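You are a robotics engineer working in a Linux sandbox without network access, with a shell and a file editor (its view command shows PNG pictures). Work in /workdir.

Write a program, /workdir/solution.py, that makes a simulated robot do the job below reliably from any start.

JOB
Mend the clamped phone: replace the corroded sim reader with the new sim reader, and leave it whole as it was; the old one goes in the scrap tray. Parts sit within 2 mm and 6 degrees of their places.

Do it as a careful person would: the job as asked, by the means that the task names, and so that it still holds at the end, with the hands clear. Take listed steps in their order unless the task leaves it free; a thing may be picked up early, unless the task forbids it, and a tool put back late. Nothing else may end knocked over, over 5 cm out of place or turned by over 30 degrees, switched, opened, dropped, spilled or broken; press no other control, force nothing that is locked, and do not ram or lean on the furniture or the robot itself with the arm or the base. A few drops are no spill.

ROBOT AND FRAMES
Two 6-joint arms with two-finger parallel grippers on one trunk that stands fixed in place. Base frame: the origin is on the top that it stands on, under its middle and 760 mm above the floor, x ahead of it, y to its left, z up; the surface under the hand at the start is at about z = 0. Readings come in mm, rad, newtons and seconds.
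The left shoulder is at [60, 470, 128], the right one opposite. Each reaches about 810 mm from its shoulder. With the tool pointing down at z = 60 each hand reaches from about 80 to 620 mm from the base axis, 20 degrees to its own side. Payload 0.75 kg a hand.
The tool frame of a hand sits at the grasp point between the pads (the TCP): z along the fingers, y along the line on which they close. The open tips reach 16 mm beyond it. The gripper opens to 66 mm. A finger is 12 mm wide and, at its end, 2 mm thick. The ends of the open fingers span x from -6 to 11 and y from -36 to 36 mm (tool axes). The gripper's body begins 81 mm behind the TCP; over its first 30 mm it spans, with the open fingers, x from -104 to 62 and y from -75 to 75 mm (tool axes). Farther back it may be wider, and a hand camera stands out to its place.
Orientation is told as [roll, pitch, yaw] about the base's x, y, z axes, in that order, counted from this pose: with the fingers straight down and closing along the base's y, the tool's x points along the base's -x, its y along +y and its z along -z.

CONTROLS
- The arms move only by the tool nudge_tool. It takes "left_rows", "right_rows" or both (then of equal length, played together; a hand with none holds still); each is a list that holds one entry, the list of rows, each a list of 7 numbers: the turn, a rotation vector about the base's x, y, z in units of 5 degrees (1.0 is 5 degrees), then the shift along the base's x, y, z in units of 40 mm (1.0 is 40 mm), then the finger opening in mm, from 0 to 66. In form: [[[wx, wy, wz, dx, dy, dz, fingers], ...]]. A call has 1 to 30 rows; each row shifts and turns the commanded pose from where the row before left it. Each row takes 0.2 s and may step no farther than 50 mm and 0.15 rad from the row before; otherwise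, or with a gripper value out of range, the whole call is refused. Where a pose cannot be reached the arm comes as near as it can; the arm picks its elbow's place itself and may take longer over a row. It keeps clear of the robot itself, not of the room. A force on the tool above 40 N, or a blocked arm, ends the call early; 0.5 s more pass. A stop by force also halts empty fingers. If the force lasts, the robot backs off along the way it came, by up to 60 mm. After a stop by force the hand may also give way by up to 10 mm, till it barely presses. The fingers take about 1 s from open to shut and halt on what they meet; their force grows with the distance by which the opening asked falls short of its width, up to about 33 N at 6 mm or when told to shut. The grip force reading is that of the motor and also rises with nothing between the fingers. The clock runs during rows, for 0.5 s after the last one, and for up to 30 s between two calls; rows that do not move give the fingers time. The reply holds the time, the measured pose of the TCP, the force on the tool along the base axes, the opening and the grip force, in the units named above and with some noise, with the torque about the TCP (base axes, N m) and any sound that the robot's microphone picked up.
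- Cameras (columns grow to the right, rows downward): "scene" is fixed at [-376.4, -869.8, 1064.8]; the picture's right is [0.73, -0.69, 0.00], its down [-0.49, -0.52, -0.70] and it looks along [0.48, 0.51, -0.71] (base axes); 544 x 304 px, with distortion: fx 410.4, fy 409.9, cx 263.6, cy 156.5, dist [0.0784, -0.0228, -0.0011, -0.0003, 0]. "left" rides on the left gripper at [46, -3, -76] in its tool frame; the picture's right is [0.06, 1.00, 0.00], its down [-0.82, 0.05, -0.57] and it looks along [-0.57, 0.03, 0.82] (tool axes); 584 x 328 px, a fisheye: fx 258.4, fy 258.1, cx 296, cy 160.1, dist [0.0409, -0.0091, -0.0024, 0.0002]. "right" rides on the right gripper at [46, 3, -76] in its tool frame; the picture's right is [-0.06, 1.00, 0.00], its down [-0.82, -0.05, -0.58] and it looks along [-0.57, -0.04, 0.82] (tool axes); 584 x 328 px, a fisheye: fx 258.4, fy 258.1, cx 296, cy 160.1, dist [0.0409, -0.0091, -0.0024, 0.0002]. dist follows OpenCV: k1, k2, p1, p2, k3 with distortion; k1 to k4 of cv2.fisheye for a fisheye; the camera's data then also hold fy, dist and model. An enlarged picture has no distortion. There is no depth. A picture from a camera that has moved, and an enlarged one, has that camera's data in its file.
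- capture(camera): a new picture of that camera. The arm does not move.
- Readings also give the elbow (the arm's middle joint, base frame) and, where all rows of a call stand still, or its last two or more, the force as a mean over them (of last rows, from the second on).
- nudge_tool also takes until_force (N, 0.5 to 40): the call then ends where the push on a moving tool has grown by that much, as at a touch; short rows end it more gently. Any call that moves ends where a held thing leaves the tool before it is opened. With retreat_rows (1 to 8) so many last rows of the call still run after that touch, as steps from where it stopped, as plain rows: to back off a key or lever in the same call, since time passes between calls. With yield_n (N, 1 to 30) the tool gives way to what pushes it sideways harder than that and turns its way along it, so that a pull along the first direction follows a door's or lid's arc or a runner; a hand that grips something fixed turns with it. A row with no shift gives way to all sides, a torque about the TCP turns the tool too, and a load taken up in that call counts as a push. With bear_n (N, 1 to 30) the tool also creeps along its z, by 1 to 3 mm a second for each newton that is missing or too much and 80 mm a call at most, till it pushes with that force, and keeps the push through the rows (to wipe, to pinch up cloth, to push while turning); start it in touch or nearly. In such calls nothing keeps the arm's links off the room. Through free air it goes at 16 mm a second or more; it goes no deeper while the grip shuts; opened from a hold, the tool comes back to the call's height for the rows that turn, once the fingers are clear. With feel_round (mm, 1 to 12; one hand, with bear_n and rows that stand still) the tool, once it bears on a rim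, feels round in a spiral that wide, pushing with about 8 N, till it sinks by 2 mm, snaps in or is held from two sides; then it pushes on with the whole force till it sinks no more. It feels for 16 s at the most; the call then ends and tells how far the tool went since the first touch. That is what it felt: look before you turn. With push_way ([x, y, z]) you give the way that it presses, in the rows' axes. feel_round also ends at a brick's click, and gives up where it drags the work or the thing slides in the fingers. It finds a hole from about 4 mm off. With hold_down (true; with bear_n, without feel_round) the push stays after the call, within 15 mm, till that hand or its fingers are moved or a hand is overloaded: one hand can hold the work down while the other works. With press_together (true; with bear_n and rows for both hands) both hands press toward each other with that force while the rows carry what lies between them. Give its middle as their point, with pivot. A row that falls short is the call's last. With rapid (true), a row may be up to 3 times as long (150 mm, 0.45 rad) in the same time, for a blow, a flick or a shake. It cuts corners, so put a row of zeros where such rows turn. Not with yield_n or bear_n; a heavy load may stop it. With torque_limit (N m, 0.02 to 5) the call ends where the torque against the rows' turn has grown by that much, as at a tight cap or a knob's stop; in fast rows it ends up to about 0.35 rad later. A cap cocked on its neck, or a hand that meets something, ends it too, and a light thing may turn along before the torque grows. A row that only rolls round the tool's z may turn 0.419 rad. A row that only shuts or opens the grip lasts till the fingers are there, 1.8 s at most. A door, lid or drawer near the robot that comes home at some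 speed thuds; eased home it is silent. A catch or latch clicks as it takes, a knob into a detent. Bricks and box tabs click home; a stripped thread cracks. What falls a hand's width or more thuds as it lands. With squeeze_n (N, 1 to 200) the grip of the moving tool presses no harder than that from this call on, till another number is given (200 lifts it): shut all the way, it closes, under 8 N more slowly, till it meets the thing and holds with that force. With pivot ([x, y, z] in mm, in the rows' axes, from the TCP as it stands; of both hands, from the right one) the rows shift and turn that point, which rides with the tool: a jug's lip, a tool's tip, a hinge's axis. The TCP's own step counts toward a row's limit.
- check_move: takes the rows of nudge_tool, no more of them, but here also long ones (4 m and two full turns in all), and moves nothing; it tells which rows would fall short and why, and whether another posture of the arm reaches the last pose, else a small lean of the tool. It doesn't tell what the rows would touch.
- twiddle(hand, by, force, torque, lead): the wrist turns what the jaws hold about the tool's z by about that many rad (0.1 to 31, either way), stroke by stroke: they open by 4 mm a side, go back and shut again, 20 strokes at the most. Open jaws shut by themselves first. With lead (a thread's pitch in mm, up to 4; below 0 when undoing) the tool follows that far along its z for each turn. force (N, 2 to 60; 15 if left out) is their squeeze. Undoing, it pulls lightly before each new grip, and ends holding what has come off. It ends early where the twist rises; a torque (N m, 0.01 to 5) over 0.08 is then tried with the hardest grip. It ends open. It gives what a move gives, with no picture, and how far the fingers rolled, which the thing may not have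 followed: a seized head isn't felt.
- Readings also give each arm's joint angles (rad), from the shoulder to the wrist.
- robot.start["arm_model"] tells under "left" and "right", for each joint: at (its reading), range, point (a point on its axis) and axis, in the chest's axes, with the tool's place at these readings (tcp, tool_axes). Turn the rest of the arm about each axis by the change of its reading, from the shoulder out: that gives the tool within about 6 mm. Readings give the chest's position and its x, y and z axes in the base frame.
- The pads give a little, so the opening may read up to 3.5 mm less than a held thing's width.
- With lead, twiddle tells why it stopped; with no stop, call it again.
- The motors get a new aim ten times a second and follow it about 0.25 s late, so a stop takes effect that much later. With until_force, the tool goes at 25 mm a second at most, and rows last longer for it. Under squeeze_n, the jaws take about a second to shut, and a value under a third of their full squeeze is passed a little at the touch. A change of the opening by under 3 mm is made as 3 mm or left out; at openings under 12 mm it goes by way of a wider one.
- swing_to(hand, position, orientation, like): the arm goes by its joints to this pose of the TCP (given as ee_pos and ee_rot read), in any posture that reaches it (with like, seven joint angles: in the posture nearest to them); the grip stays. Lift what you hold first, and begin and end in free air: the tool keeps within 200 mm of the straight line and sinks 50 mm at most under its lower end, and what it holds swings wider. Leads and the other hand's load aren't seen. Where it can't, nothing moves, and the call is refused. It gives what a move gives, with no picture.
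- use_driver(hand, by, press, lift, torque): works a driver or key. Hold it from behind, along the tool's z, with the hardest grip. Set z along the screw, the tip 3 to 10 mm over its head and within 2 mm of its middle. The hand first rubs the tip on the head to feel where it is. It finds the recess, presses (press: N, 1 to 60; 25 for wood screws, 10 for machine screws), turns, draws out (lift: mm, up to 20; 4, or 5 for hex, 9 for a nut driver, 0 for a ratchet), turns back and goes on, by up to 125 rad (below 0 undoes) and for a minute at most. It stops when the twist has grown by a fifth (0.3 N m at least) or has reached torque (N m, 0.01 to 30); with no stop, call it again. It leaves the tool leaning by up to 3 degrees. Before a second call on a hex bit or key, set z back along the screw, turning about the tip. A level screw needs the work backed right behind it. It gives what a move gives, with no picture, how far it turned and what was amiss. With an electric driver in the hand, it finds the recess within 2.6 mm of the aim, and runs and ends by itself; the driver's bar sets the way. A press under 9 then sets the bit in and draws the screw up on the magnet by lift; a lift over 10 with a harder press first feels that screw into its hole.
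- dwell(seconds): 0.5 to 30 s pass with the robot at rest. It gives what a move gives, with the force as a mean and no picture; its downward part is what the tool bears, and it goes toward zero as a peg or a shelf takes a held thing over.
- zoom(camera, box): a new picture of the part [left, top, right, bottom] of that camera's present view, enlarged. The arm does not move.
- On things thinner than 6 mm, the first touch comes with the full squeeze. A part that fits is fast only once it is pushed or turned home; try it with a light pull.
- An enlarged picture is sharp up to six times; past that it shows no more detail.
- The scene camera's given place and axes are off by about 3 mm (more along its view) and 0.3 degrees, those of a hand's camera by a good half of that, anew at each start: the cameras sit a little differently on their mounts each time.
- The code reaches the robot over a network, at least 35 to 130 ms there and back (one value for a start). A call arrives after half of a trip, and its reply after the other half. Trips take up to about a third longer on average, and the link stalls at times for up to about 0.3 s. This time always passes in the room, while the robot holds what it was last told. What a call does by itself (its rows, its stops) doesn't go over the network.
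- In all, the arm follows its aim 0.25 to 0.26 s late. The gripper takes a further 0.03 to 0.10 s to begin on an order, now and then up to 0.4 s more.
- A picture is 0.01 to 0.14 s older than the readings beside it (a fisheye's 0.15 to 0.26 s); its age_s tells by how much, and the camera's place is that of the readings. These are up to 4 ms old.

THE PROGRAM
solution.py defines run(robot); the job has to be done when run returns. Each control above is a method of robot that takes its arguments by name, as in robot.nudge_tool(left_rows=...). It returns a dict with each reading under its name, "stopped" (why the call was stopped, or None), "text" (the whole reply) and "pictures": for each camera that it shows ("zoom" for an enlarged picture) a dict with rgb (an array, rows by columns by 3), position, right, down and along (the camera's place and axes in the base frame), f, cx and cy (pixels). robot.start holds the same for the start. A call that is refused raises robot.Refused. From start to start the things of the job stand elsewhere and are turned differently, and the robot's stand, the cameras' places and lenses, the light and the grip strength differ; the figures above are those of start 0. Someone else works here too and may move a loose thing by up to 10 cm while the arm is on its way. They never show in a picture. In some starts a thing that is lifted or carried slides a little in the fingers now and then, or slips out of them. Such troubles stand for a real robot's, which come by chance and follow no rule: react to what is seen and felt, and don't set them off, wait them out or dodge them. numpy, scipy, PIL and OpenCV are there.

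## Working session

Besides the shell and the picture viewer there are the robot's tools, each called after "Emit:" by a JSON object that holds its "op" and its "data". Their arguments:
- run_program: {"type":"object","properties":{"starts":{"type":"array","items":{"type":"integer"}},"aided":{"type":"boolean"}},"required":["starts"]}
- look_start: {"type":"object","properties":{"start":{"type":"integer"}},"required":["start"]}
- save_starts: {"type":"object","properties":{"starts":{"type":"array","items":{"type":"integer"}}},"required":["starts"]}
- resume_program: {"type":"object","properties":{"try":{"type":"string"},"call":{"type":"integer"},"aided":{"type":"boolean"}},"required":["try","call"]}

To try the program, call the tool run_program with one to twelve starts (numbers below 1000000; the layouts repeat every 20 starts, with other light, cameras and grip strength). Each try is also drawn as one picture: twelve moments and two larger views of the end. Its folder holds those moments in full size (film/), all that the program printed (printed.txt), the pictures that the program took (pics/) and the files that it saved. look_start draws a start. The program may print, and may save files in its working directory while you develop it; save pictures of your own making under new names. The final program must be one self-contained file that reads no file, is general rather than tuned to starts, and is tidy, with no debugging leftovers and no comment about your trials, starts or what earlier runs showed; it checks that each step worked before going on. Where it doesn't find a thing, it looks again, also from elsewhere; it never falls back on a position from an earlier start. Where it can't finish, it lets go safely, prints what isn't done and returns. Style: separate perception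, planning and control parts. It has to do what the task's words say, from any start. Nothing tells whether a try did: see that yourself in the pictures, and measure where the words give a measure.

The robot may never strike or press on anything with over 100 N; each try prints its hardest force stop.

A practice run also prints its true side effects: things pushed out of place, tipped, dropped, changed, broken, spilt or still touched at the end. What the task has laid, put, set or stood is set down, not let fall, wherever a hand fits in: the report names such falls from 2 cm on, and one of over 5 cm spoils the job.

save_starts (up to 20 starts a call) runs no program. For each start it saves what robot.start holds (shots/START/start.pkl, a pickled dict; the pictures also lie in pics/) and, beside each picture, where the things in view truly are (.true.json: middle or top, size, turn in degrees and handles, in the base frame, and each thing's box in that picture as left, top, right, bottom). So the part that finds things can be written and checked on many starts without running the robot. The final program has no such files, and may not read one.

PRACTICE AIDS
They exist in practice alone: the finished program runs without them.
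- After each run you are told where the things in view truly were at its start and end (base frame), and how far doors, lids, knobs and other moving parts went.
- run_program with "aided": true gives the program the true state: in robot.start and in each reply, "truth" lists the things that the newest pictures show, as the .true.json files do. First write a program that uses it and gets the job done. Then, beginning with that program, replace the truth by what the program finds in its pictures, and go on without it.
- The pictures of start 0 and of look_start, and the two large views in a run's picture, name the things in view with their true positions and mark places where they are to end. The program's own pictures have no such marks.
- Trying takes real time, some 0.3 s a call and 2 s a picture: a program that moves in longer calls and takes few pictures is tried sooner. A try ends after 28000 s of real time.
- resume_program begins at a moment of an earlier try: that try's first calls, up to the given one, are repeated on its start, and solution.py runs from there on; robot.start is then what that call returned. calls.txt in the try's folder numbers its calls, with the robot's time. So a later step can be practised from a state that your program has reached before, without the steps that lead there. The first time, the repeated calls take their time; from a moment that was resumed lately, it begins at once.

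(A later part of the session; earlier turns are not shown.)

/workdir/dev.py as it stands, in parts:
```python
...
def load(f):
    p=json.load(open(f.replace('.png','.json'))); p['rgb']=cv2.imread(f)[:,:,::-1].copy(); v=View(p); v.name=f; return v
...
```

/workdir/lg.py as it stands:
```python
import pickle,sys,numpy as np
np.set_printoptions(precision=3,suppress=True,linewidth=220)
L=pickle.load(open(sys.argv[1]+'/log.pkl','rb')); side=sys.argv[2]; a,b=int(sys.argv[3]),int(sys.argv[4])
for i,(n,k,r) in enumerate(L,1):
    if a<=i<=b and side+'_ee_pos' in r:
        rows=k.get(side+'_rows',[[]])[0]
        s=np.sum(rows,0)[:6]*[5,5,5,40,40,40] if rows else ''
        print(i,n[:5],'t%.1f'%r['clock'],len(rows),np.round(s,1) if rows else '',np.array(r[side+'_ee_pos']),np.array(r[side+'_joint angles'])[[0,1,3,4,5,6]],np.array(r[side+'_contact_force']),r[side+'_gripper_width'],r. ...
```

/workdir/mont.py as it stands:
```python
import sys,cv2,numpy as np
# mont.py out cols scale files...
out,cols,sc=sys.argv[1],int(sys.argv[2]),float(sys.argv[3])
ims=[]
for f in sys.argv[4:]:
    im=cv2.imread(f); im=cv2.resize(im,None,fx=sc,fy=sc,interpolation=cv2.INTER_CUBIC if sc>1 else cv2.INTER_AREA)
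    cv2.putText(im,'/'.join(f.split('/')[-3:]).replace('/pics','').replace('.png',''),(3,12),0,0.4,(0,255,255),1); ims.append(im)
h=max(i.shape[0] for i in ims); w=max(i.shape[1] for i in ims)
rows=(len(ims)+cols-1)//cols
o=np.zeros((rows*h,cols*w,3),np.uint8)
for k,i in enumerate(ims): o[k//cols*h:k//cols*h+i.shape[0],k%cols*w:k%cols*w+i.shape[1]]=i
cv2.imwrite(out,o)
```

```bash
cd /workdir; sed -n '/#9[0-9] /,$p' runs/028_start0/trace.txt | cut -c1-190 | head -190
```

```text
      #92 grip right old SIM reader <295.3 8.3 28.1 yaw 91.7 tilt 0.2>
        go right ok 3 steps <295.3 8.3 28.1 yaw 91.7 tilt 0.2> [-0.06 0.31 0.53 | 0.2 0.1 0.0] [-5.  -9.3 -0.4]
        send right [294.69   8.99  28.51] F [ -7.3 -12.4   0.7] w 14.8 cmd-read [ 3.61  2.32 -1.08] L 21.0 18 
      !! [98 t=202] stopped in row 3 (right hand): the held thing left the tool; the commanded pose is now the measured one ['heard: pop', 'stopped in row 3 (right hand): the held thing left
      ** raised Setback('the right arm was stopped: stopped in row 3 (right hand): the held thing left the tool; the commanded pose is now the measured one')
    ** raised Setback('the right arm was stopped: stopped in row 3 (right hand): the held thing left the tool; the commanded pose is now the measured one')
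Setback: the right arm was stopped: stopped in row 3 (right hand): the held thing left the tool; the commanded pose is now the measured one.
  #98 recover
    send right [296.73   9.84  60.36] F [-1.  -1.2 -7.4] w 65.5 cmd-read [0.24 3.6  8.85] L 22.3 18 
  #100 scrap old SIM reader
    #100 take_out old SIM reader
      #100 hold_clamp_down
      send right [296.83   9.97  60.47] F [ 3.2  6.7 -3.4] w 27.4 cmd-read [0.14 3.47 8.74] L 20.3 18 
      m019 phone 149 0.66 [-0.23 0.02 -0.20 | -0.0 0.0 0.1]
           survey [295.06  15.57] -88.31 [-1.24  0.44 -1.11  3.64  0.9   1.37] <295.0 15.6 0.0 yaw -88.3 tilt 0.2>
      #103 grip right old SIM reader <295.3 8.5 27.9 yaw 91.7 tilt 0.2>
        go right ok 1 steps <295.3 8.5 27.9 yaw 91.7 tilt 0.2> [0.07 -0.03 -0.49 | -0.2 0.3 0.0] [ -6.  -11.7  -1.4]
        send right [295.     9.13  28.35] F [-6.4 -9.8  1.4] w 14.8 cmd-read [ 2.42 -0.5  -4.03] L 21.1 18 
      send right [296.1    9.87  33.81] F [ 2.   4.7 -4.3] w 14.8 cmd-read [ 2.76  1.7  11.47] L 20.3 18 
      #107 lift right old SIM reader
        m020 old SIM reader NO MATCH
        m021 old SIM reader 87 0.97 [3.27 -0.03 1.68 | 0.2 -5.6 -0.8]
             tip in part [-3.1  -0.01  1.91] [-0.22  5.55  0.82]
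    #110 fetch old SIM reader <286.2 -178.0 13.8 yaw -88.3 tilt 0.0>
      -> right
    #110 let_go_of_clamp
      send left [295.99  45.93  19.06] F [ 3.2 -5.2  3.9] w 59.0 cmd-read [1.52 2.73 1.04] L 3.9  1
    m022 old SIM reader 90 1.0 [-0.03 -0.03 -0.03 | 0.0 0.1 0.2]
         tip in part [-3.08  0.03  1.93] [-0.21  5.43  0.58]
    m023 scrap tray NO MATCH
    m024 scrap tray NO MATCH
    #118 find scrap tray (right)
      #118 let_go_of_clamp
      m025 old SIM reader 90 1.0 [0.00 0.02 0.04 | -0.1 0.0 0.1]
           tip in part [-3.08  0.02  1.89] [-0.11  5.4   0.46]
      m026 scrap tray NO MATCH
      m027 scrap tray NO MATCH
      m028 old SIM reader 90 1.0 [0.00 -0.01 -0.00 | 0.0 -0.0 0.0]
           tip in part [-3.08  0.03  1.89] [-0.13  5.42  0.42]
      m029 scrap tray 75 0.94 [-2.55 2.04 6.23 | -0.2 -0.5 -0.4]
      m030 scrap tray 76 0.95 [2.57 -2.07 6.29 | 0.2 0.5 -0.4]
    m031 old SIM reader 90 1.0 [0.02 -0.01 -0.03 | 0.0 -0.1 0.0]
         tip in part [-3.09  0.04  1.93] [-0.17  5.47  0.38]
    m032 scrap tray 76 1.0 [-3.23 3.07 -2.36 | -0.2 -0.5 0.1]
    #129 set_down right <280.9 -179.3 17.8 yaw -88.3 tilt 0.0>
      send right [ 279.6  -178.87   19.52] F [-4.3 -4.5  4.5] w 14.8 cmd-read [ 1.73  1.01 -7.4 ] L -1.7  
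      #131 release right
        send right [ 279.55 -178.78   18.5 ] F [-2.4 -2.9  2.1] w 24.8 cmd-read [ 1.76  0.95 -6.39] L -0.9  
      m033 old SIM reader 90 1.0 [-0.53 3.46 0.37 | -0.1 -0.2 0.2]
  #135 fit new SIM reader
    #135 fetch new SIM reader <295.3 8.5 25.1 yaw -88.3 tilt 0.2>
      #135 pick_up new SIM reader <295.3 8.5 25.1 yaw -88.3 tilt 0.2>
        #135 find new SIM reader
          #135 let_go_of_clamp
          m034 new SIM reader 69 0.96 [0.11 0.23 1.31 | 0.0 0.3 1.7]
          m035 new SIM reader 69 0.96 [5.42 0.72 13.92 | 0.0 0.5 1.7]
          m036 new SIM reader 68 0.94 [-5.17 -0.74 -11.21 | 0.1 0.1 1.7]
        #140 let_go_of_clamp
        send left [285.56 204.01 123.85] F [0.1 0.2 2.7] w 28.1 cmd-read [ 2.8  -4.05  3.41] L 2.7  
        m037 new SIM reader 67 0.93 [-0.68 0.45 0.39 | 0.0 0.0 0.1]
        #144 grip left new SIM reader <291.1 176.4 19.9 yaw 91.8 tilt 0.0>
          go left ok 2 steps <291.1 176.4 19.9 yaw 91.8 tilt 0.0> [-1.08 0.59 -0.03 | -0.0 -0.0 -0.2] [-5.6  7.2 -0.4]
          send left [289.86 177.29  19.86] F [-5.1  6.8 -0.1] w 14.8 cmd-read [ 6.53 -5.03  7.08] L -0.1  
        #148 lift left new SIM reader
          m038 new SIM reader 61 0.9 [1.57 0.07 0.46 | 0.7 0.2 0.5]
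               tip in part [-1.56 -0.03  2.29] [-0.66  0.16 -0.49]
        -> left
      -> left
    #151 lower_into_seat left
      m039 new SIM reader 63 0.95 [-0.13 -0.07 0.16 | 0.1 -0.2 -0.0]
           tip in part [-1.42  0.03  2.14] [-0.74  0.33 -0.45]
      m040 phone 127 0.99 [-1.14 -2.22 0.67 | 0.1 0.1 -0.1]
           survey [293.42  16.22] -88.38 [-0.74 -0.25  0.09 -0.61  2.55  0.21] <293.4 16.3 0.3 yaw -88.4 tilt 0.2>
      go left ok 2 steps <293.7 10.4 33.2 yaw 91.2 tilt 0.6> [0.49 0.94 -1.25 | 0.1 -0.0 0.1] [-5.8 11.9 -1. ]
      m041 new SIM reader 63 0.95 [-0.10 -0.02 0.14 | 0.0 0.1 -0.1]
           tip in part [-1.33  0.05  1.99] [-0.75  0.2  -0.37]
      m042 phone 77 0.95 [-0.23 -0.19 -0.37 | -0.0 0.1 0.1]
           survey [293.29  16.18] -88.32 [-0.74 -0.26  0.08 -0.6   2.5   0.23] <293.3 16.3 0.0 yaw -88.3 tilt 0.3>
      go left ok 2 steps <293.5 10.4 31.3 yaw 91.3 tilt 0.7> [0.22 -0.26 0.35 | -0.0 0.1 0.2] [-4.4 10.4 -0.7]
      send left [294.39   9.35  29.45] F [-6.2 12.   5.1] w 14.8 cmd-read [ 3.98 -2.21  4.73] L 5.1  
    #160 press left 20
      !! [161 t=332] None ['heard: snap']
      send left [294.26   8.44  26.86] F [-4.5  6.9 21.4] w 14.8 cmd-read [ 4.13 -1.3   7.25] L 21.4  20
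      !! [162 t=335] None ['heard: pop']
      send left [293.93   9.06  27.15] F [-4.4  9.1  5.1] w 14.8 cmd-read [ 4.46 -1.93  7.02] L 5.1  1
      -> True
    #162 release left
      !! [163 t=336] None ['heard: snap']
      send left [290.56   8.58  27.41] F [-3.9  7.4  6.9] w 24.5 cmd-read [ 7.89 -1.48  6.81] L 6.9  
    #165 seat_error left new SIM reader
      m043 phone 130 0.98 [0.33 -0.11 0.72 | -0.2 -0.0 -0.0]
           survey [293.45  15.56] -88.32 [-0.74 -0.19  0.03 -0.61  2.46  0.26] <293.4 15.6 0.4 yaw -88.3 tilt 0.3>
      m044 new SIM reader 69 0.96 [-0.63 -0.17 1.48 | 0.4 0.5 -0.1]
      m045 new SIM reader 69 0.96 [-1.25 -0.35 1.58 | 0.2 0.4 -0.2]
      -> [-0.63 -0.17 1.48 | 0.4 0.5 -0.1]
  #167 fit battery
    #167 fetch battery <293.7 8.4 30.3 yaw -88.3 tilt 0.3>
      #167 pick_up battery <293.7 8.4 30.3 yaw -88.3 tilt 0.3>
        #167 let_go_of_clamp
        send right [ 292.28 -223.1   184.67] F [ 0.3  0.3 -1.4] w 47.9 cmd-read [-0.06 -2.64 -4.44] L 1.9  
        m046 battery 86 1.0 [2.68 0.20 -0.25 | 0.7 -0.4 0.0]
        #173 grip right battery <197.2 29.4 1.7 yaw -88.5 tilt 0.0>
          go right ok 1 steps <197.2 29.4 1.7 yaw -88.5 tilt 0.0> [-0.24 -0.67 0.09 | -0.1 -0.0 -0.2] [-3.5 -8.7  0.2]
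          send right [197.04  28.92   1.86] F [-2.9 -8.9  0.6] w 34.9 cmd-read [ 0.94  1.8  -3.14] L -0.2  
        #176 lift right battery
          m047 battery 71 0.95 [-1.83 0.08 -0.08 | 0.1 0.1 0.1]
               tip in part [ 1.83 -0.05  2.48] [-0.6   0.   -0.06]
        -> right
      -> right
    #179 lower_into_seat right
      m048 battery 74 1.0 [-0.39 0.08 -0.30 | -0.2 -0.7 -0.1]
           tip in part [ 2.25 -0.13  2.75] [-0.42  0.68  0.05]
      m049 phone 84 0.98 [3.89 1.56 0.13 | -0.1 -0.4 0.1]
           survey [294.87  12.21] -88.27 [-1.33  0.4  -0.99  3.64  0.82  1.22] <294.9 12.1 0.3 yaw -88.2 tilt 0.4>
      go right ok 2 steps <295.3 3.0 43.0 yaw -88.2 tilt 1.4> [-0.33 -0.98 -0.30 | 0.1 -0.0 0.0] [ -6.5 -12.1  -1.9]
      m050 battery 74 1.0 [0.35 -0.03 0.28 | -0.1 0.4 0.1]
           tip in part [ 1.88 -0.11  2.48] [-0.31  0.27 -0.02]
      m051 phone 86 0.97 [-0.95 0.19 -0.23 | 0.1 0.1 -0.0]
           survey [295.14  13.06] -88.27 [-1.33  0.4  -0.99  3.63  0.8   1.22] <295.1 13.1 0.1 yaw -88.3 tilt 0.2>
      go right ok 2 steps <295.4 4.3 41.0 yaw -88.3 tilt 0.9> [-0.11 -0.16 -0.17 | 0.2 -0.0 0.1] [ -5.2 -11.2   0.4]
      send right [295.98   5.04  35.34] F [ -5.6 -10.7   2.9] w 34.9 cmd-read [ 1.4  -0.3  -7.04] L 1.0  
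    #189 press right 10
      send right [296.03   5.93  33.71] F [-3.  -4.7 12.4] w 34.9 cmd-read [ 1.37 -1.22 -5.43] L -0.4  10
      send right [296.01   5.84  31.82] F [-3.5 -6.1  7. ] w 34.9 cmd-read [ 1.37 -1.1  -3.54] L 0.2  1
      -> False
    #191 release right
      send right [297.17   4.81  29.47] F [-0.3 -0.5  2.6] w 44.6 cmd-read [ 0.26 -0.05 -1.15] L -0.2  
    #194 seat_error right battery
      m052 phone 120 0.89 [0.38 -0.24 0.04 | -0.1 -0.2 0.1]
           survey [295.09  12.82] -88.2 [-1.33  0.4  -1.    3.61  0.76  1.21] <295.0 12.8 0.1 yaw -88.2 tilt 0.3>
      m053 battery 86 1.0 [-0.79 0.49 -0.42 | 0.6 0.0 -0.1]
      m054 battery 86 1.0 [1.02 -0.23 0.24 | 0.1 -0.6 0.0]
      -> [-0.79 0.49 -0.42 | 0.6 0.0 -0.1]
  #196 fit cover
    #196 fetch cover <295.2 12.9 24.2 yaw -88.2 tilt 0.3>
      #196 pick_up cover <295.2 12.9 24.2 yaw -88.2 tilt 0.3>
        #196 let_go_of_clamp
        send right [297.56   5.82  57.64] F [ 0.  -0.6 -4.7] w 59.8 cmd-read [-0.39  3.92 16.28] L -0.4  
        m055 cover 151 1.0 [2.38 -0.24 -0.49 | -0.1 -0.8 0.1]
        #201 grip right cover <200.2 -93.3 4.3 yaw -88.2 tilt 0.0>
          go right ok 2 steps <200.2 -93.3 4.3 yaw -88.2 tilt 0.0> [-0.36 -0.57 0.01 | 0.0 -0.1 0.1] [-2.2 -4.9  1.4]
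          send right [200.29 -93.98   4.12] F [-1.9 -6.3  1.7] w 46.8 cmd-read [ 0.68  3.3  -1.03] L -0.2  
        #205 lift right cover
          m056 cover 140 0.99 [-2.05 0.11 -0.46 | -0.0 0.2 -0.4]
               tip in part [ 8.06 -0.05  5.28] [0.08 0.14 0.42]
        -> right
      -> right
    #208 lower_into_seat right
      m057 cover 142 0.91 [0.05 -0.02 0.08 | 0.0 -0.1 0.0]
           tip in part [ 8.02 -0.04  5.18] [0.08 0.23 0.38]
      m058 phone NO MATCH
      m059 cover 141 0.89 [0.02 0.02 -0.01 | -0.0 -0.0 -0.0]
           tip in part [ 8.   -0.06  5.19] [0.1  0.24 0.39]
      m060 phone NO MATCH
      ** raised Setback('the phone is not where it was')
    ** raised Setback('the phone is not where it was')
Setback: the phone is not where it was.
  #212 recover
    send right [296.33   6.74  53.65] F [-2.8 -7.   0.7] w 46.8 cmd-read [0.67 0.87 2.38] L -0.1  
  #213 fit cover
    #213 find phone (right)
      #213 let_go_of_clamp
      m061 cover 135 0.84 [0.02 -0.03 0.10 | -0.1 -0.1 0.0]
           tip in part [ 7.98 -0.04  5.08] [0.15 0.3  0.37]
      m062 phone NO MATCH
      m063 cover 139 0.87 [-0.05 0.02 -0.09 | 0.0 0.1 0.0]
           tip in part [ 8.02 -0.06  5.19] [0.14 0.2  0.37]
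      m064 phone NO MATCH
      ** raised GiveUp('the phone was not found')
    ** raised GiveUp('the phone was not found')
Giving up, as the phone was not found. Not done: close the cover.
  #245 recover
    send right [ 353.28 -110.16  125.14] F [ 6.   7.7 -1.4] w 46.8 cmd-read [-1.85 -3.41  6.88] L -0.2  
  #246 clear_hands
    #246 set_down right <198.3 -90.3 0.0 yaw -88.2 tilt 0.0>
      send right [ 199.15 -101.4     4.86] F [-3.  -7.2  2.5] w 46.8 cmd-read [ 0.2   3.26 -2.18] L 0.2  
      #250 release right
        send right [ 198.46 -101.08    3.48] F [-2.6 -8.4  0.3] w 56.9 cmd-read [ 0.86  2.98 -0.78] L 0.3  
      m065 cover 152 1.0 [0.67 -0.09 0.11 | -0.1 -0.4 0.0]
    #254 let_go_of_clamp
```

```bash
cd /workdir && R=runs/028_start0; python3 mont.py pics/a.png 3 0.75 $R/m019.jpg $R/m021.jpg $R/m023.jpg $R/m026.jpg $R/m057.jpg $R/m058.jpg $R/m062.jpg $R/m049.jpg $R/m051.jpg; python3 lg.py $R right 94 108 | cut -c1-200; python3 - <<'E'
import pickle
L=pickle.load(open('/workdir/runs/028_start0/log.pkl','rb'))
print(L[97][2]['text'])
E
```

```text
94 nudge t191.4 15 [ 0.1  0.  -0.1 -0.  -0.3 -5.5] [294.5   3.7  43.5] [ 1.133  0.695  1.138 -0.059  1.306  2.625] [ -5.5 -10.6  -0.9] 27.7 
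95 nudge t195.2 16 [ 0.  -0.  -0.   0.4 -0.4 -0.2] [294.3   2.8  43.7] [ 1.133  0.686  1.154 -0.058  1.292  2.627] [ -5.1 -10.4  -0.8] 27.7 
96 nudge t199.0 16 [-0.1  0.   0.   0.6 -0.1 -0.4] [295.4   2.9  43.3] [ 1.129  0.689  1.147 -0.058  1.295  2.625] [-5.  -9.3 -0.4] 27.7 
97 nudge t200.6 4 [0. 0. 0. 0. 0. 0.] [294.8   3.4  43.3] [ 1.133  0.691  1.147 -0.061  1.299  2.625] [ -7.3 -12.4   0.7] 14.8 
98 nudge t201.5 6 [ 1.6 -0.8 -0.   0.9  1.8 20. ] [296.2   5.8  55.5] [ 1.131  0.675  1.133 -0.059  1.307  2.627] [-0.7 -1.9 -2.5] 0.0 pop
99 nudge t203.3 6 [ 1.4 -0.7 -0.3  0.7  1.5 28.3] [295.8   3.8  71.6] [ 1.131  0.648  1.126 -0.061  1.335  2.627] [ 1.4 -0.7 -5.2] 0.0 
100 nudge t205.5 4 [0. 0. 0. 0. 0. 0.] [296.8   4.   75. ] [ 1.131  0.648  1.115 -0.065  1.344  2.627] [-1.  -1.2 -7.4] 65.5 
101 nudge t207.3 4 [0. 0. 0. 0. 0. 0.] [296.9   4.1  75.1] [ 1.131  0.648  1.117 -0.065  1.344  2.627] [ 3.2  6.7 -3.4] 27.4 
102 nudge t211.0 15 [ -2.7   1.3  -0.3   2.7  -3.3 -19.5] [297.7   3.5  68.2] [ 1.127  0.674  1.091 -0.061  1.368  2.625] [-3.7 -8.   0.7] 27.4 
104 nudge t214.9 15 [ -0.1   0.2   0.4  -2.4  -0.7 -19.7] [294.5   3.3  48.1] [ 1.133  0.684  1.141 -0.058  1.307  2.63 ] [-1.3 -1.9  1.5] 27.4 
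105 nudge t218.5 15 [-0.1 -0.   0.2  0.5 -0.1 -5.5] [295.7   2.9  42.1] [ 1.129  0.698  1.136 -0.058  1.307  2.621] [ -6.  -11.7  -1.4] 27.4 
106 nudge t220.3 4 [0. 0. 0. 0. 0. 0.] [295.3   3.6  43.1] [ 1.131  0.698  1.133 -0.059  1.309  2.621] [-6.4 -9.8  1.4] 14.8 
107 nudge t222.1 6 [ 1.7 -0.8 -0.   1.2  2.4 20.8] [296.3   4.2  48.5] [ 1.129  0.688  1.131 -0.059  1.311  2.623] [ 2.   4.7 -4.3] 14.8 
108 nudge t223.8 6 [-0.  -0.2  0.  -3.2  1.3 16.9] [297.3   4.5  65.3] [ 1.129  0.679  1.093 -0.063  1.363  2.623] [ 0.   0.5 -5.4] 14.8 
clock: 201.5
left_ee_pos: [303.0, 46.5, 28.8]
left_ee_rot: [0.028, -0.834, -1.512]
left_contact_force: [-1.5, 0.8, 20.7]
left_still pressing with: 18
left_moment: [-0.24, 0.43, 0.04]
left_gripper_width: 59.0
left_finger_force: 0.2
left_joint angles: [0.88, 0.358, 0.0, 2.065, 1.616, 0.428, -2.072]
left_elbow: [162.0, 346.0, 388.0]
right_ee_pos: [296.2, 5.8, 55.5]
right_ee_rot: [0.065, -0.007, -1.48]
right_contact_force: [-0.7, -1.9, -2.5]
right_moment: [0.2, -0.13, 0.04]
right_gripper_width: 0.0
right_finger_force: 26.0
right_joint angles: [1.131, 0.675, 0.0, 1.133, -0.059, 1.307, 2.627]
right_elbow: [158.9, -258.0, 325.0]
right joints allow a turn about the tool's z of: [0.349, -5.585]
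chest position: [0.1, -0.1, 127.9]
chest axes: [[1.0, 0.0, 0.0002], [0.0, 1.0, 0.0], [-0.0002, 0.0, 1.0]]
heard: pop
stopped in row 3 (right hand): the held thing left the tool; the commanded pose is now the measured one
```

View /workdir/pics/a.png

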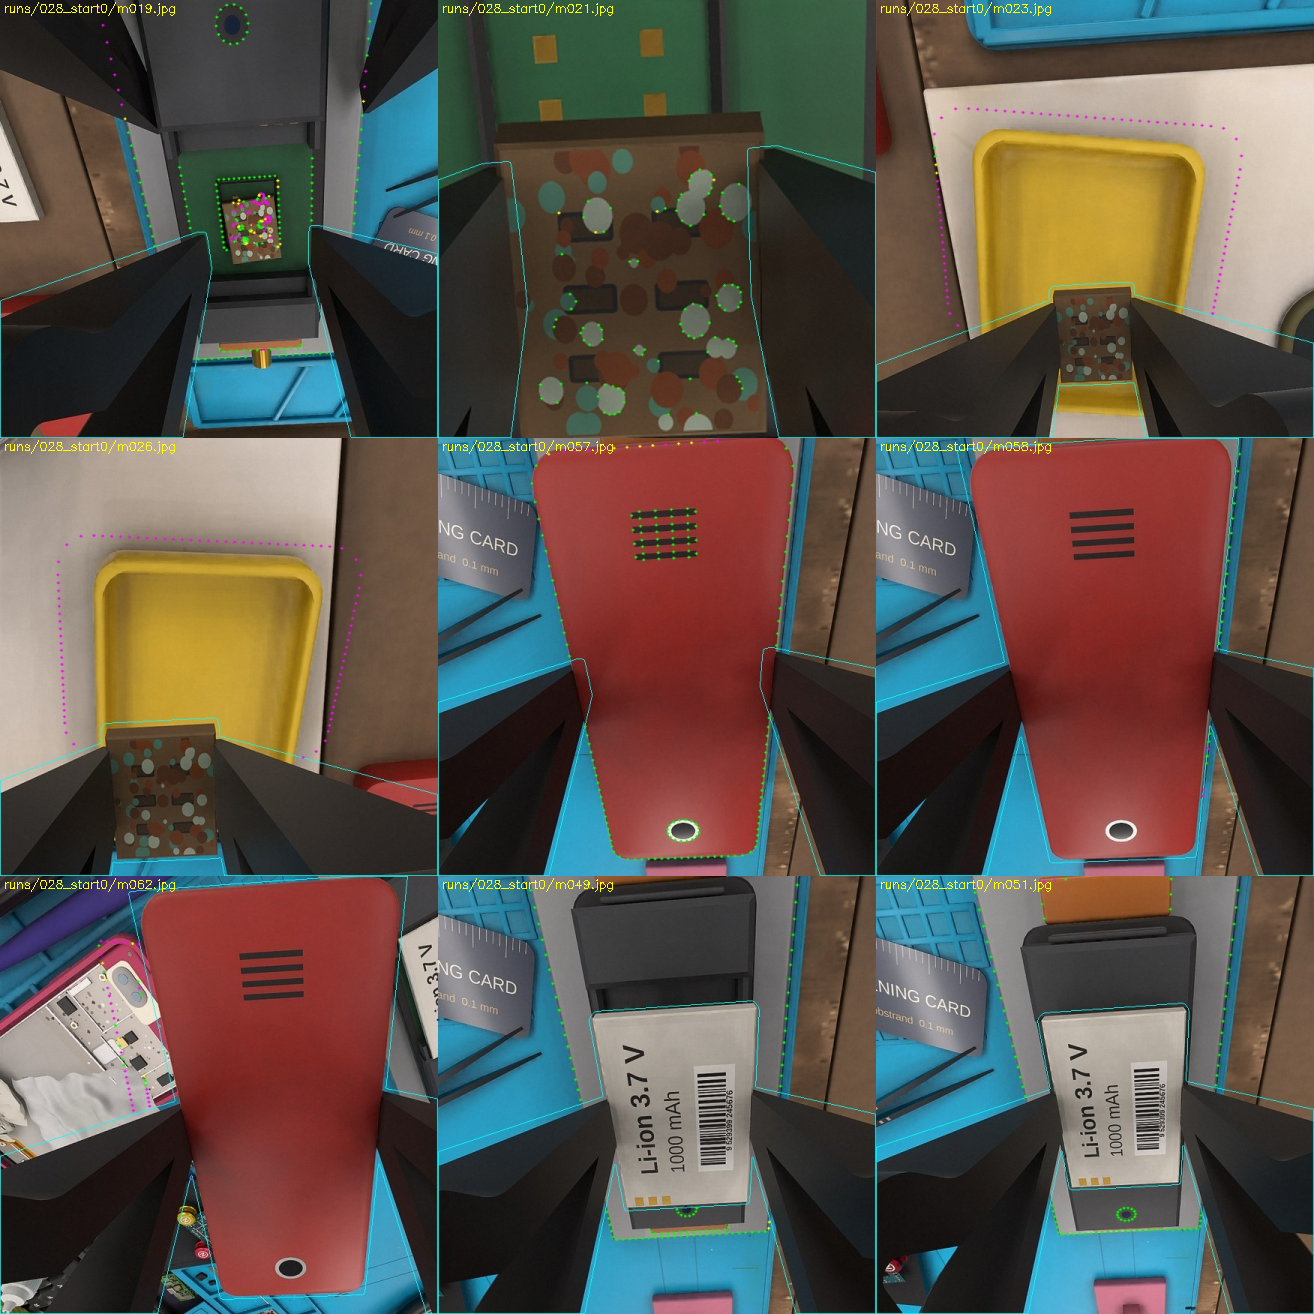

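```bash
cd /workdir && sed -n '/take_out old/,$p' runs/028_start1/trace.txt | cut -c1-170 | grep -v let_go | head -50; python3 lg.py runs/028_start1 right 100 108 | cut -c1-200; echo; sed -n '/fit new/,/fit cover/p' runs/028_start5/trace.txt | cut -c1-170 | grep -v let_go | head -120
```

```text
    #86 take_out old SIM reader
      #86 hold_clamp_down
      send right [245.74  24.42  29.4 ] F [-1.1  0.  -4.4] w 27.8 cmd-read [ 2.19  5.55 13.89] L 20.1 18 
      m018 phone 121 0.91 [0.20 0.34 0.26 | -0.1 -0.1 0.0]
           survey [343.53   1.7 ] -90.55 [ 0.16 -0.29  1.04 -3.29  0.71  1.08] <343.5 1.8 0.1 yaw -90.5 tilt 0.2>
      #91 grip right old SIM reader <343.5 -5.4 27.9 yaw 89.5 tilt 0.2>
        go right ok 1 steps <343.5 -5.4 27.9 yaw 89.5 tilt 0.2> [-0.35 0.02 -0.52 | -0.3 0.2 0.2] [-5.8 -8.5  0. ]
        send right [344.18  -6.11  27.73] F [-6.2 -8.7  3.2] w 14.8 cmd-read [2.42 2.53 0.14] L 20.0 18 
      !! [95 t=191] None ['heard: pop']
      send right [345.16  -4.87  33.7 ] F [10.6 14.9 -0.1] w 14.8 cmd-read [ 2.7   3.31 15.07] L 19.8 18 
      #95 lift right old SIM reader
        m019 old SIM reader 79 0.88 [-1.05 0.01 0.84 | 0.4 0.1 -0.0]
             tip in part [ 1.04 -0.    1.75] [-0.41 -0.09  0.02]
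    #98 fetch old SIM reader <332.7 -192.7 14.1 yaw -90.5 tilt 0.0>
      -> right
      send left [350.62  33.11  19.26] F [ 4.  -4.5  6.8] w 58.9 cmd-read [-0.92  2.82 -0.36] L 6.8  1
    m020 old SIM reader 90 1.0 [0.02 -0.04 -0.13 | -0.0 0.1 -0.0]
         tip in part [1.02 0.04 1.89] [-0.39 -0.16  0.05]
    m021 scrap tray NO MATCH
    m022 scrap tray NO MATCH
    #106 find scrap tray (right)
      !! [107 t=214] stopped in row 22 (right hand): the held thing left the tool; the commanded pose is now the measured one ['heard: thud', 'stopped in row 22 (right ha
      ** raised Setback('the right arm was stopped: stopped in row 22 (right hand): the held thing left the tool; the commanded pose is now the measured one')
    ** raised Setback('the right arm was stopped: stopped in row 22 (right hand): the held thing left the tool; the commanded pose is now the measured one')
Setback: the right arm was stopped: stopped in row 22 (right hand): the held thing left the tool; the commanded pose is now the measured one.
  #107 recover
    send right [ 333.22 -225.35  115.38] F [-0.8 -0.4 -0.2] w 0.0 cmd-read [-0.1 -0.1  0. ] L 0.2  
    send right [ 333.21 -225.13  115.57] F [-2.2 -1.1  0.1] w 65.8 cmd-read [-0.1 -0.3 -0.2] L 0.7  
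  #109 scrap old SIM reader
    #109 fetch old SIM reader <332.7 -192.7 14.1 yaw -90.5 tilt 0.0>
      #109 pick_up old SIM reader <332.7 -192.7 14.1 yaw -90.5 tilt 0.0>
        #109 find old SIM reader
          m023 old SIM reader NO MATCH
          ** raised GiveUp('the old SIM reader was not found')
        ** raised GiveUp('the old SIM reader was not found')
      ** raised GiveUp('the old SIM reader was not found')
    ** raised GiveUp('the old SIM reader was not found')
Giving up, as the old SIM reader was not found. Not done: put the old SIM reader in the scrap tray, fit the new SIM reader, put the battery back, close the cover.
  #163 recover
  #163 clear_hands
100 nudge t199.0 0  [340.2   2.   70.1] [1.014 0.735 0.976 0.061 1.4   2.578] [ 2.   2.6 -2.7] 14.8 
101 nudge t200.8 0  [339.8   2.3  70.6] [1.014 0.733 0.974 0.061 1.401 2.578] [ 2.5  3.7 -3.6] 14.8 
102 nudge t204.3 0  [339.8   2.4  71.6] [1.014 0.733 0.974 0.061 1.401 2.578] [ 2.5  4.3 -2.2] 14.8 
103 nudge t207.5 13 [  -0.5   -1.    -1.4   -5.2 -190.     6.5] [ 332.1 -184.1   87.5] [0.782 0.19  1.808 0.063 1.114 2.347] [ 7.   6.8 -0.8] 14.8 
104 dwell t208.7 0  [ 332.1 -184.2   87.5] [0.782 0.19  1.808 0.063 1.114 2.346] [ 6.2  6.1 -0.2] 14.8 
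107 nudge t214.2 29 [  4.4 -23.8 179.6   1.5 -32.6  58.4] [ 335.5 -210.9  136.3] [ 0.691  0.054  1.822  0.131  1.189 -0.382] [-1.4 -1.  -0.5] 0.0 thud
108 nudge t215.6 4 [0. 0. 0. 0. 0. 0.] [ 335.6 -210.8  136.3] [ 0.691  0.054  1.822  0.131  1.189 -0.382] [-0.8 -0.4 -0.2] 0.0 

  #128 fit new SIM reader
    #128 fetch new SIM reader <352.2 -97.2 25.2 yaw -89.0 tilt 0.4>
      #128 pick_up new SIM reader <352.2 -97.2 25.2 yaw -89.0 tilt 0.4>
        #128 find new SIM reader
          m032 new SIM reader 67 0.93 [0.75 -0.32 1.40 | -0.1 0.3 1.2]
          m033 new SIM reader 67 0.93 [-4.97 -0.31 -11.02 | -0.1 0.0 1.2]
          m034 new SIM reader 68 0.94 [6.02 0.18 13.93 | -0.1 0.6 1.2]
        send left [356.54  99.96 118.68] F [-3.9  4.2  0.5] w 28.1 cmd-read [ 2.27 -3.09  5.57] L 0.5  
        m035 new SIM reader 69 0.96 [-0.42 -0.84 0.11 | -0.0 0.0 -0.1]
        #138 grip left new SIM reader <353.9 69.6 19.2 yaw 91.1 tilt 0.0>
          go left ok 3 steps <353.9 69.6 19.2 yaw 91.1 tilt 0.0> [-0.41 0.11 -0.22 | -0.2 -0.0 -0.1] [-6.9  9.5 -0.3]
          send left [354.04  69.69  18.81] F [-7.   9.8 -0.4] w 14.9 cmd-read [ 4.2  -3.68  6.62] L -0.4  
        #143 lift left new SIM reader
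          m036 new SIM reader 60 0.88 [-0.78 0.07 0.58 | 0.2 0.6 0.1]
               tip in part [ 0.78 -0.06  1.81] [-0.26 -0.08 -0.13]
        -> left
      #146 set_down left <250.5 -1.7 0.0 yaw -89.0 tilt 0.0>
        send left [250.43  -2.47   2.78] F [-3.5  6.7  2.2] w 14.9 cmd-read [ 2.79 -5.27  4.98] L 2.2  
        #151 release left
          send left [250.74  -2.13   2.67] F [ 2.1 -3.7  0.5] w 24.7 cmd-read [ 2.47 -5.61  5.07] L 0.5  
        m037 new SIM reader 69 0.96 [0.48 -0.55 -0.55 | -0.0 -0.1 -0.1]
      #155 pick_up new SIM reader <352.2 -97.2 25.2 yaw -89.0 tilt 0.4>
        send right [ 291.41 -328.57  186.22] F [2.7 1.6 2.2] w 27.8 cmd-read [ 1.72 -0.58 -2.12] L 1.1  
        m038 new SIM reader 63 0.88 [-0.88 1.97 -0.22 | -0.0 -0.2 -0.1]
        #163 grip right new SIM reader <251.9 -1.3 3.0 yaw -89.2 tilt 0.0>
          go right ok 3 steps <251.9 -1.3 3.0 yaw -89.2 tilt 0.0> [-0.53 0.52 0.41 | 0.3 -0.1 0.2] [-2.3 -5.2  1.9]
          send right [251.29  -0.66   2.29] F [-2.7 -7.4 -0.9] w 14.9 cmd-read [3.04 2.91 1.35] L 0.2  
        #168 lift right new SIM reader
          m039 new SIM reader 63 0.93 [1.56 0.01 0.49 | -0.1 -0.2 -0.0]
               tip in part [-1.54 -0.01  1.6 ] [0.09 0.54 0.03]
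        -> right
      -> right
    #171 lower_into_seat right
      m040 new SIM reader 65 0.96 [0.12 0.05 0.16 | -0.0 0.3 -0.1]
           tip in part [-1.67 -0.06  1.43] [0.1  0.28 0.11]
      m041 phone 134 1.0 [1.04 1.65 0.15 | -0.2 -0.9 0.0]
           survey [354.24 -90.44] -88.98 [-0.3   0.22 -0.52 -0.03 -1.73  0.41] <354.2 -90.6 0.3 yaw -88.9 tilt 0.5>
      go right ok 1 steps <354.5 -95.6 32.7 yaw -88.8 tilt 0.4> [0.51 -0.48 -0.16 | -0.2 0.4 -0.1] [-6.2 -9.1 -0.1]
      m042 new SIM reader 65 0.96 [0.14 -0.00 0.24 | 0.0 -0.2 0.0]
           tip in part [-1.8  -0.05  1.2 ] [0.09 0.45 0.06]
      m043 phone 92 0.97 [-0.40 0.32 -0.38 | 0.1 0.4 0.0]
           survey [354.55 -90.15] -88.93 [-0.29  0.21 -0.5  -0.04 -1.74  0.42] <354.5 -90.1 -0.0 yaw -88.9 tilt 0.2>
      go right ok 4 steps <354.7 -95.4 30.5 yaw -88.8 tilt 0.8> [0.07 0.27 -0.00 | -0.0 -0.0 0.0] [-4.9 -6.8  0.1]
      send right [354.97 -94.9   29.19] F [-3.1 -4.   8. ] w 14.9 cmd-read [ 2.58  1.54 -4.32] L 0.7  
    #181 press right 20
      send right [355.82 -93.29  26.71] F [-4.4 -4.  21.5] w 14.9 cmd-read [ 1.74 -0.06 -1.79] L -0.1  20
      send right [354.72 -95.39  26.76] F [-7.7 -8.4  4.8] w 14.9 cmd-read [ 2.82  2.04 -1.95] L -0.7  1
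      -> False
    #183 release right
      send right [354.51 -96.05  26.96] F [-1.4 -2.   0.1] w 24.7 cmd-read [ 3.02  2.7  -2.16] L -0.5  
    #186 seat_error right new SIM reader
      m044 phone 138 1.0 [0.23 0.10 0.07 | 0.0 -0.3 -0.1]
           survey [354.9  -90.07] -88.96 [-0.31  0.23 -0.55 -0.02 -1.77  0.39] <354.9 -90.1 0.1 yaw -88.9 tilt 0.2>
      m045 new SIM reader 69 0.96 [0.40 0.24 2.63 | -0.1 -0.4 -0.1]
      m046 new SIM reader 69 0.96 [0.34 0.48 2.32 | -0.0 -0.4 -0.2]
      -> [0.40 0.24 2.63 | -0.1 -0.4 -0.1]
    #188 press_with_tips right new SIM reader 22
      send right [356.73 -97.14  54.9 ] F [ 3.4  4.4 -2.9] w 0.0 cmd-read [ 2.33  4.05 13.22] L 0.5  
      go right ok 2 steps <355.1 -97.1 34.8 yaw -88.9 tilt 0.2> [-0.72 0.39 0.86 | 0.0 -0.1 -0.2] [-6.9 -8.  -0.2]
      #191 press right 22
        !! [192 t=395] None ['heard: snap']
        send right [356.33 -94.35  30.09] F [-5.4 -7.4 22. ] w 0.0 cmd-read [ 1.49 -0.23  7.37] L -0.1  22
        send right [354.99 -96.11  30.35] F [-6.1 -6.9  5.3] w 0.0 cmd-read [2.82 1.53 7.03] L 0.3  1
        -> True
      send right [356.73 -98.02  54.8 ] F [2.6 3.9 1. ] w 28.1 cmd-read [ 2.45  3.82 24.01] L 0.6  
      -> True
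    #196 seat_error right new SIM reader
      m047 phone 147 1.0 [0.04 -0.38 0.09 | -0.1 -0.1 0.1]
           survey [354.75 -89.86] -88.9 [-0.32  0.24 -0.57 -0.01 -1.82  0.37] <354.7 -89.9 0.2 yaw -88.9 tilt 0.3>
      m048 new SIM reader 69 0.96 [0.26 -0.01 1.37 | 0.2 -0.2 -0.2]
      m049 new SIM reader 69 0.96 [-0.15 -0.38 -0.72 | 0.3 -0.4 -0.1]
      -> [0.26 -0.01 1.37 | 0.2 -0.2 -0.2]
  #198 fit battery
    #198 fetch battery <354.9 -96.9 30.1 yaw -88.9 tilt 0.3>
      #198 pick_up battery <354.9 -96.9 30.1 yaw -88.9 tilt 0.3>
        send right [356.69 -98.15  54.78] F [-2.5 -3.9 -0.7] w 48.0 cmd-read [ 2.68  4.15 24.  ] L 0.4  
        m050 battery 86 1.0 [-0.54 2.20 0.26 | 0.7 -0.6 0.0]
        #203 grip right battery <254.1 -70.5 1.8 yaw -88.6 tilt 0.0>
          go right ok 1 steps <254.1 -70.5 1.8 yaw -88.6 tilt 0.0> [-0.06 0.29 -0.16 | 0.1 0.1 -0.1] [-4.  -8.7  1. ]
          send right [254.8  -70.08   1.66] F [-1.9 -4.3  0.8] w 34.8 cmd-read [ 1.98  3.19 10.73] L 0.2  
        #206 lift right battery
          m051 battery 70 0.93 [1.15 0.05 -0.28 | -0.1 0.0 -0.1]
               tip in part [-1.15 -0.04  2.34] [-0.54  0.08  0.08]
        -> right
      -> right
    #209 lower_into_seat right
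      m052 battery 74 1.0 [-0.09 0.04 -0.21 | -0.2 -0.2 -0.1]
           tip in part [-1.05 -0.09  2.55] [-0.37  0.27  0.14]
      m053 phone 90 1.0 [-0.15 0.12 0.09 | -0.0 0.1 -0.0]
           survey [354.96 -89.71] -88.91 [-0.32  0.26 -0.59 -0.01 -1.84  0.36] <354.9 -89.7 0.2 yaw -88.9 tilt 0.2>
      go right ok 1 steps <355.3 -95.3 42.7 yaw -88.7 tilt 0.9> [-0.64 -0.12 -0.16 | -0.1 0.0 0.1] [-7.5 -8.7 -0.5]
      m054 battery 74 1.0 [0.21 -0.01 0.20 | -0.1 0.1 0.0]
           tip in part [-1.26 -0.08  2.35] [-0.22  0.18  0.1 ]
      m055 phone 77 0.87 [-0.18 0.28 -0.02 | 0.0 0.0 -0.0]
           survey [355.31 -89.46] -88.91 [-0.32  0.28 -0.6  -0.01 -1.85  0.35] <355.3 -89.4 0.1 yaw -88.9 tilt 0.2>
      go right ok 1 steps <355.5 -95.0 40.9 yaw -88.8 tilt 0.8> [-0.11 -0.12 -0.01 | -0.2 0.2 0.1] [-7.8 -7.4 -1.1]
      send right [355.64 -95.68  34.48] F [-10.1 -12.7   5.7] w 34.8 cmd-read [3.32 3.18 7.66] L 0.2  
    #216 press right 10
      send right [355.67 -95.46  34.09] F [-5.3 -6.6 11. ] w 34.8 cmd-read [3.29 2.97 8.07] L 0.1  10
      send right [355.67 -95.39  34.09] F [-5.9 -7.7  6.7] w 34.8 cmd-read [3.29 2.9  8.06] L -0.1  1
      -> False
    #218 release right
      send right [355.33 -96.04  34.18] F [-2.5 -3.5 -1.5] w 44.9 cmd-read [3.62 3.55 7.95] L 0.0  
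    #220 seat_error right battery
      m056 phone 122 0.9 [-0.29 -0.07 0.11 | 0.1 -0.0 -0.0]
           survey [355.29 -89.05] -88.93 [-0.33  0.29 -0.6   0.   -1.87  0.34] <355.3 -89.0 0.1 yaw -88.9 tilt 0.2>
      m057 battery 86 1.0 [-0.84 0.73 1.82 | 0.3 -0.1 -0.0]
      m058 battery 86 1.0 [-1.50 0.44 0.18 | 0.6 0.5 -0.1]
      -> [-0.84 0.73 1.82 | 0.3 -0.1 -0.0]
  #222 fit cover
```

```bash
cd /workdir && R=runs/028_start1; grep -n "zoom\|capture" $R/calls.txt | sed -n '22,36p' | cut -c1-120; ls $R/pics | grep png | sed -n '24,40p' | tr '\n' ' '; python3 mont.py pics/a.png 3 0.7 $R/m023.jpg $(ls $R/pics/*zoom.png | sed -n '24,28p')
```

```text
105:105 208.7 s capture
106:106 208.8 s zoom
112:112 221.4 s zoom
115:115 227.4 s zoom
118:118 232.9 s zoom
121:121 238.3 s zoom
124:124 244.5 s zoom
127:127 250.0 s zoom
130:130 256.1 s zoom
133:133 262.1 s zoom
136:136 268.6 s zoom
139:139 274.4 s zoom
140:140 276.0 s zoom
145:145 287.0 s zoom
148:148 292.5 s zoom
123_zoom.png 131_right.png 132_zoom.png 139_zoom.png 143_zoom.png 146_zoom.png 149_zoom.png 153_zoom.png 156_zoom.png 159_zoom.png 163_zoom.png 166_zoom.png 170_zoom.png 171_zoom.png 176_zoom.png 180_zoom.png 183_zoom.png 
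```

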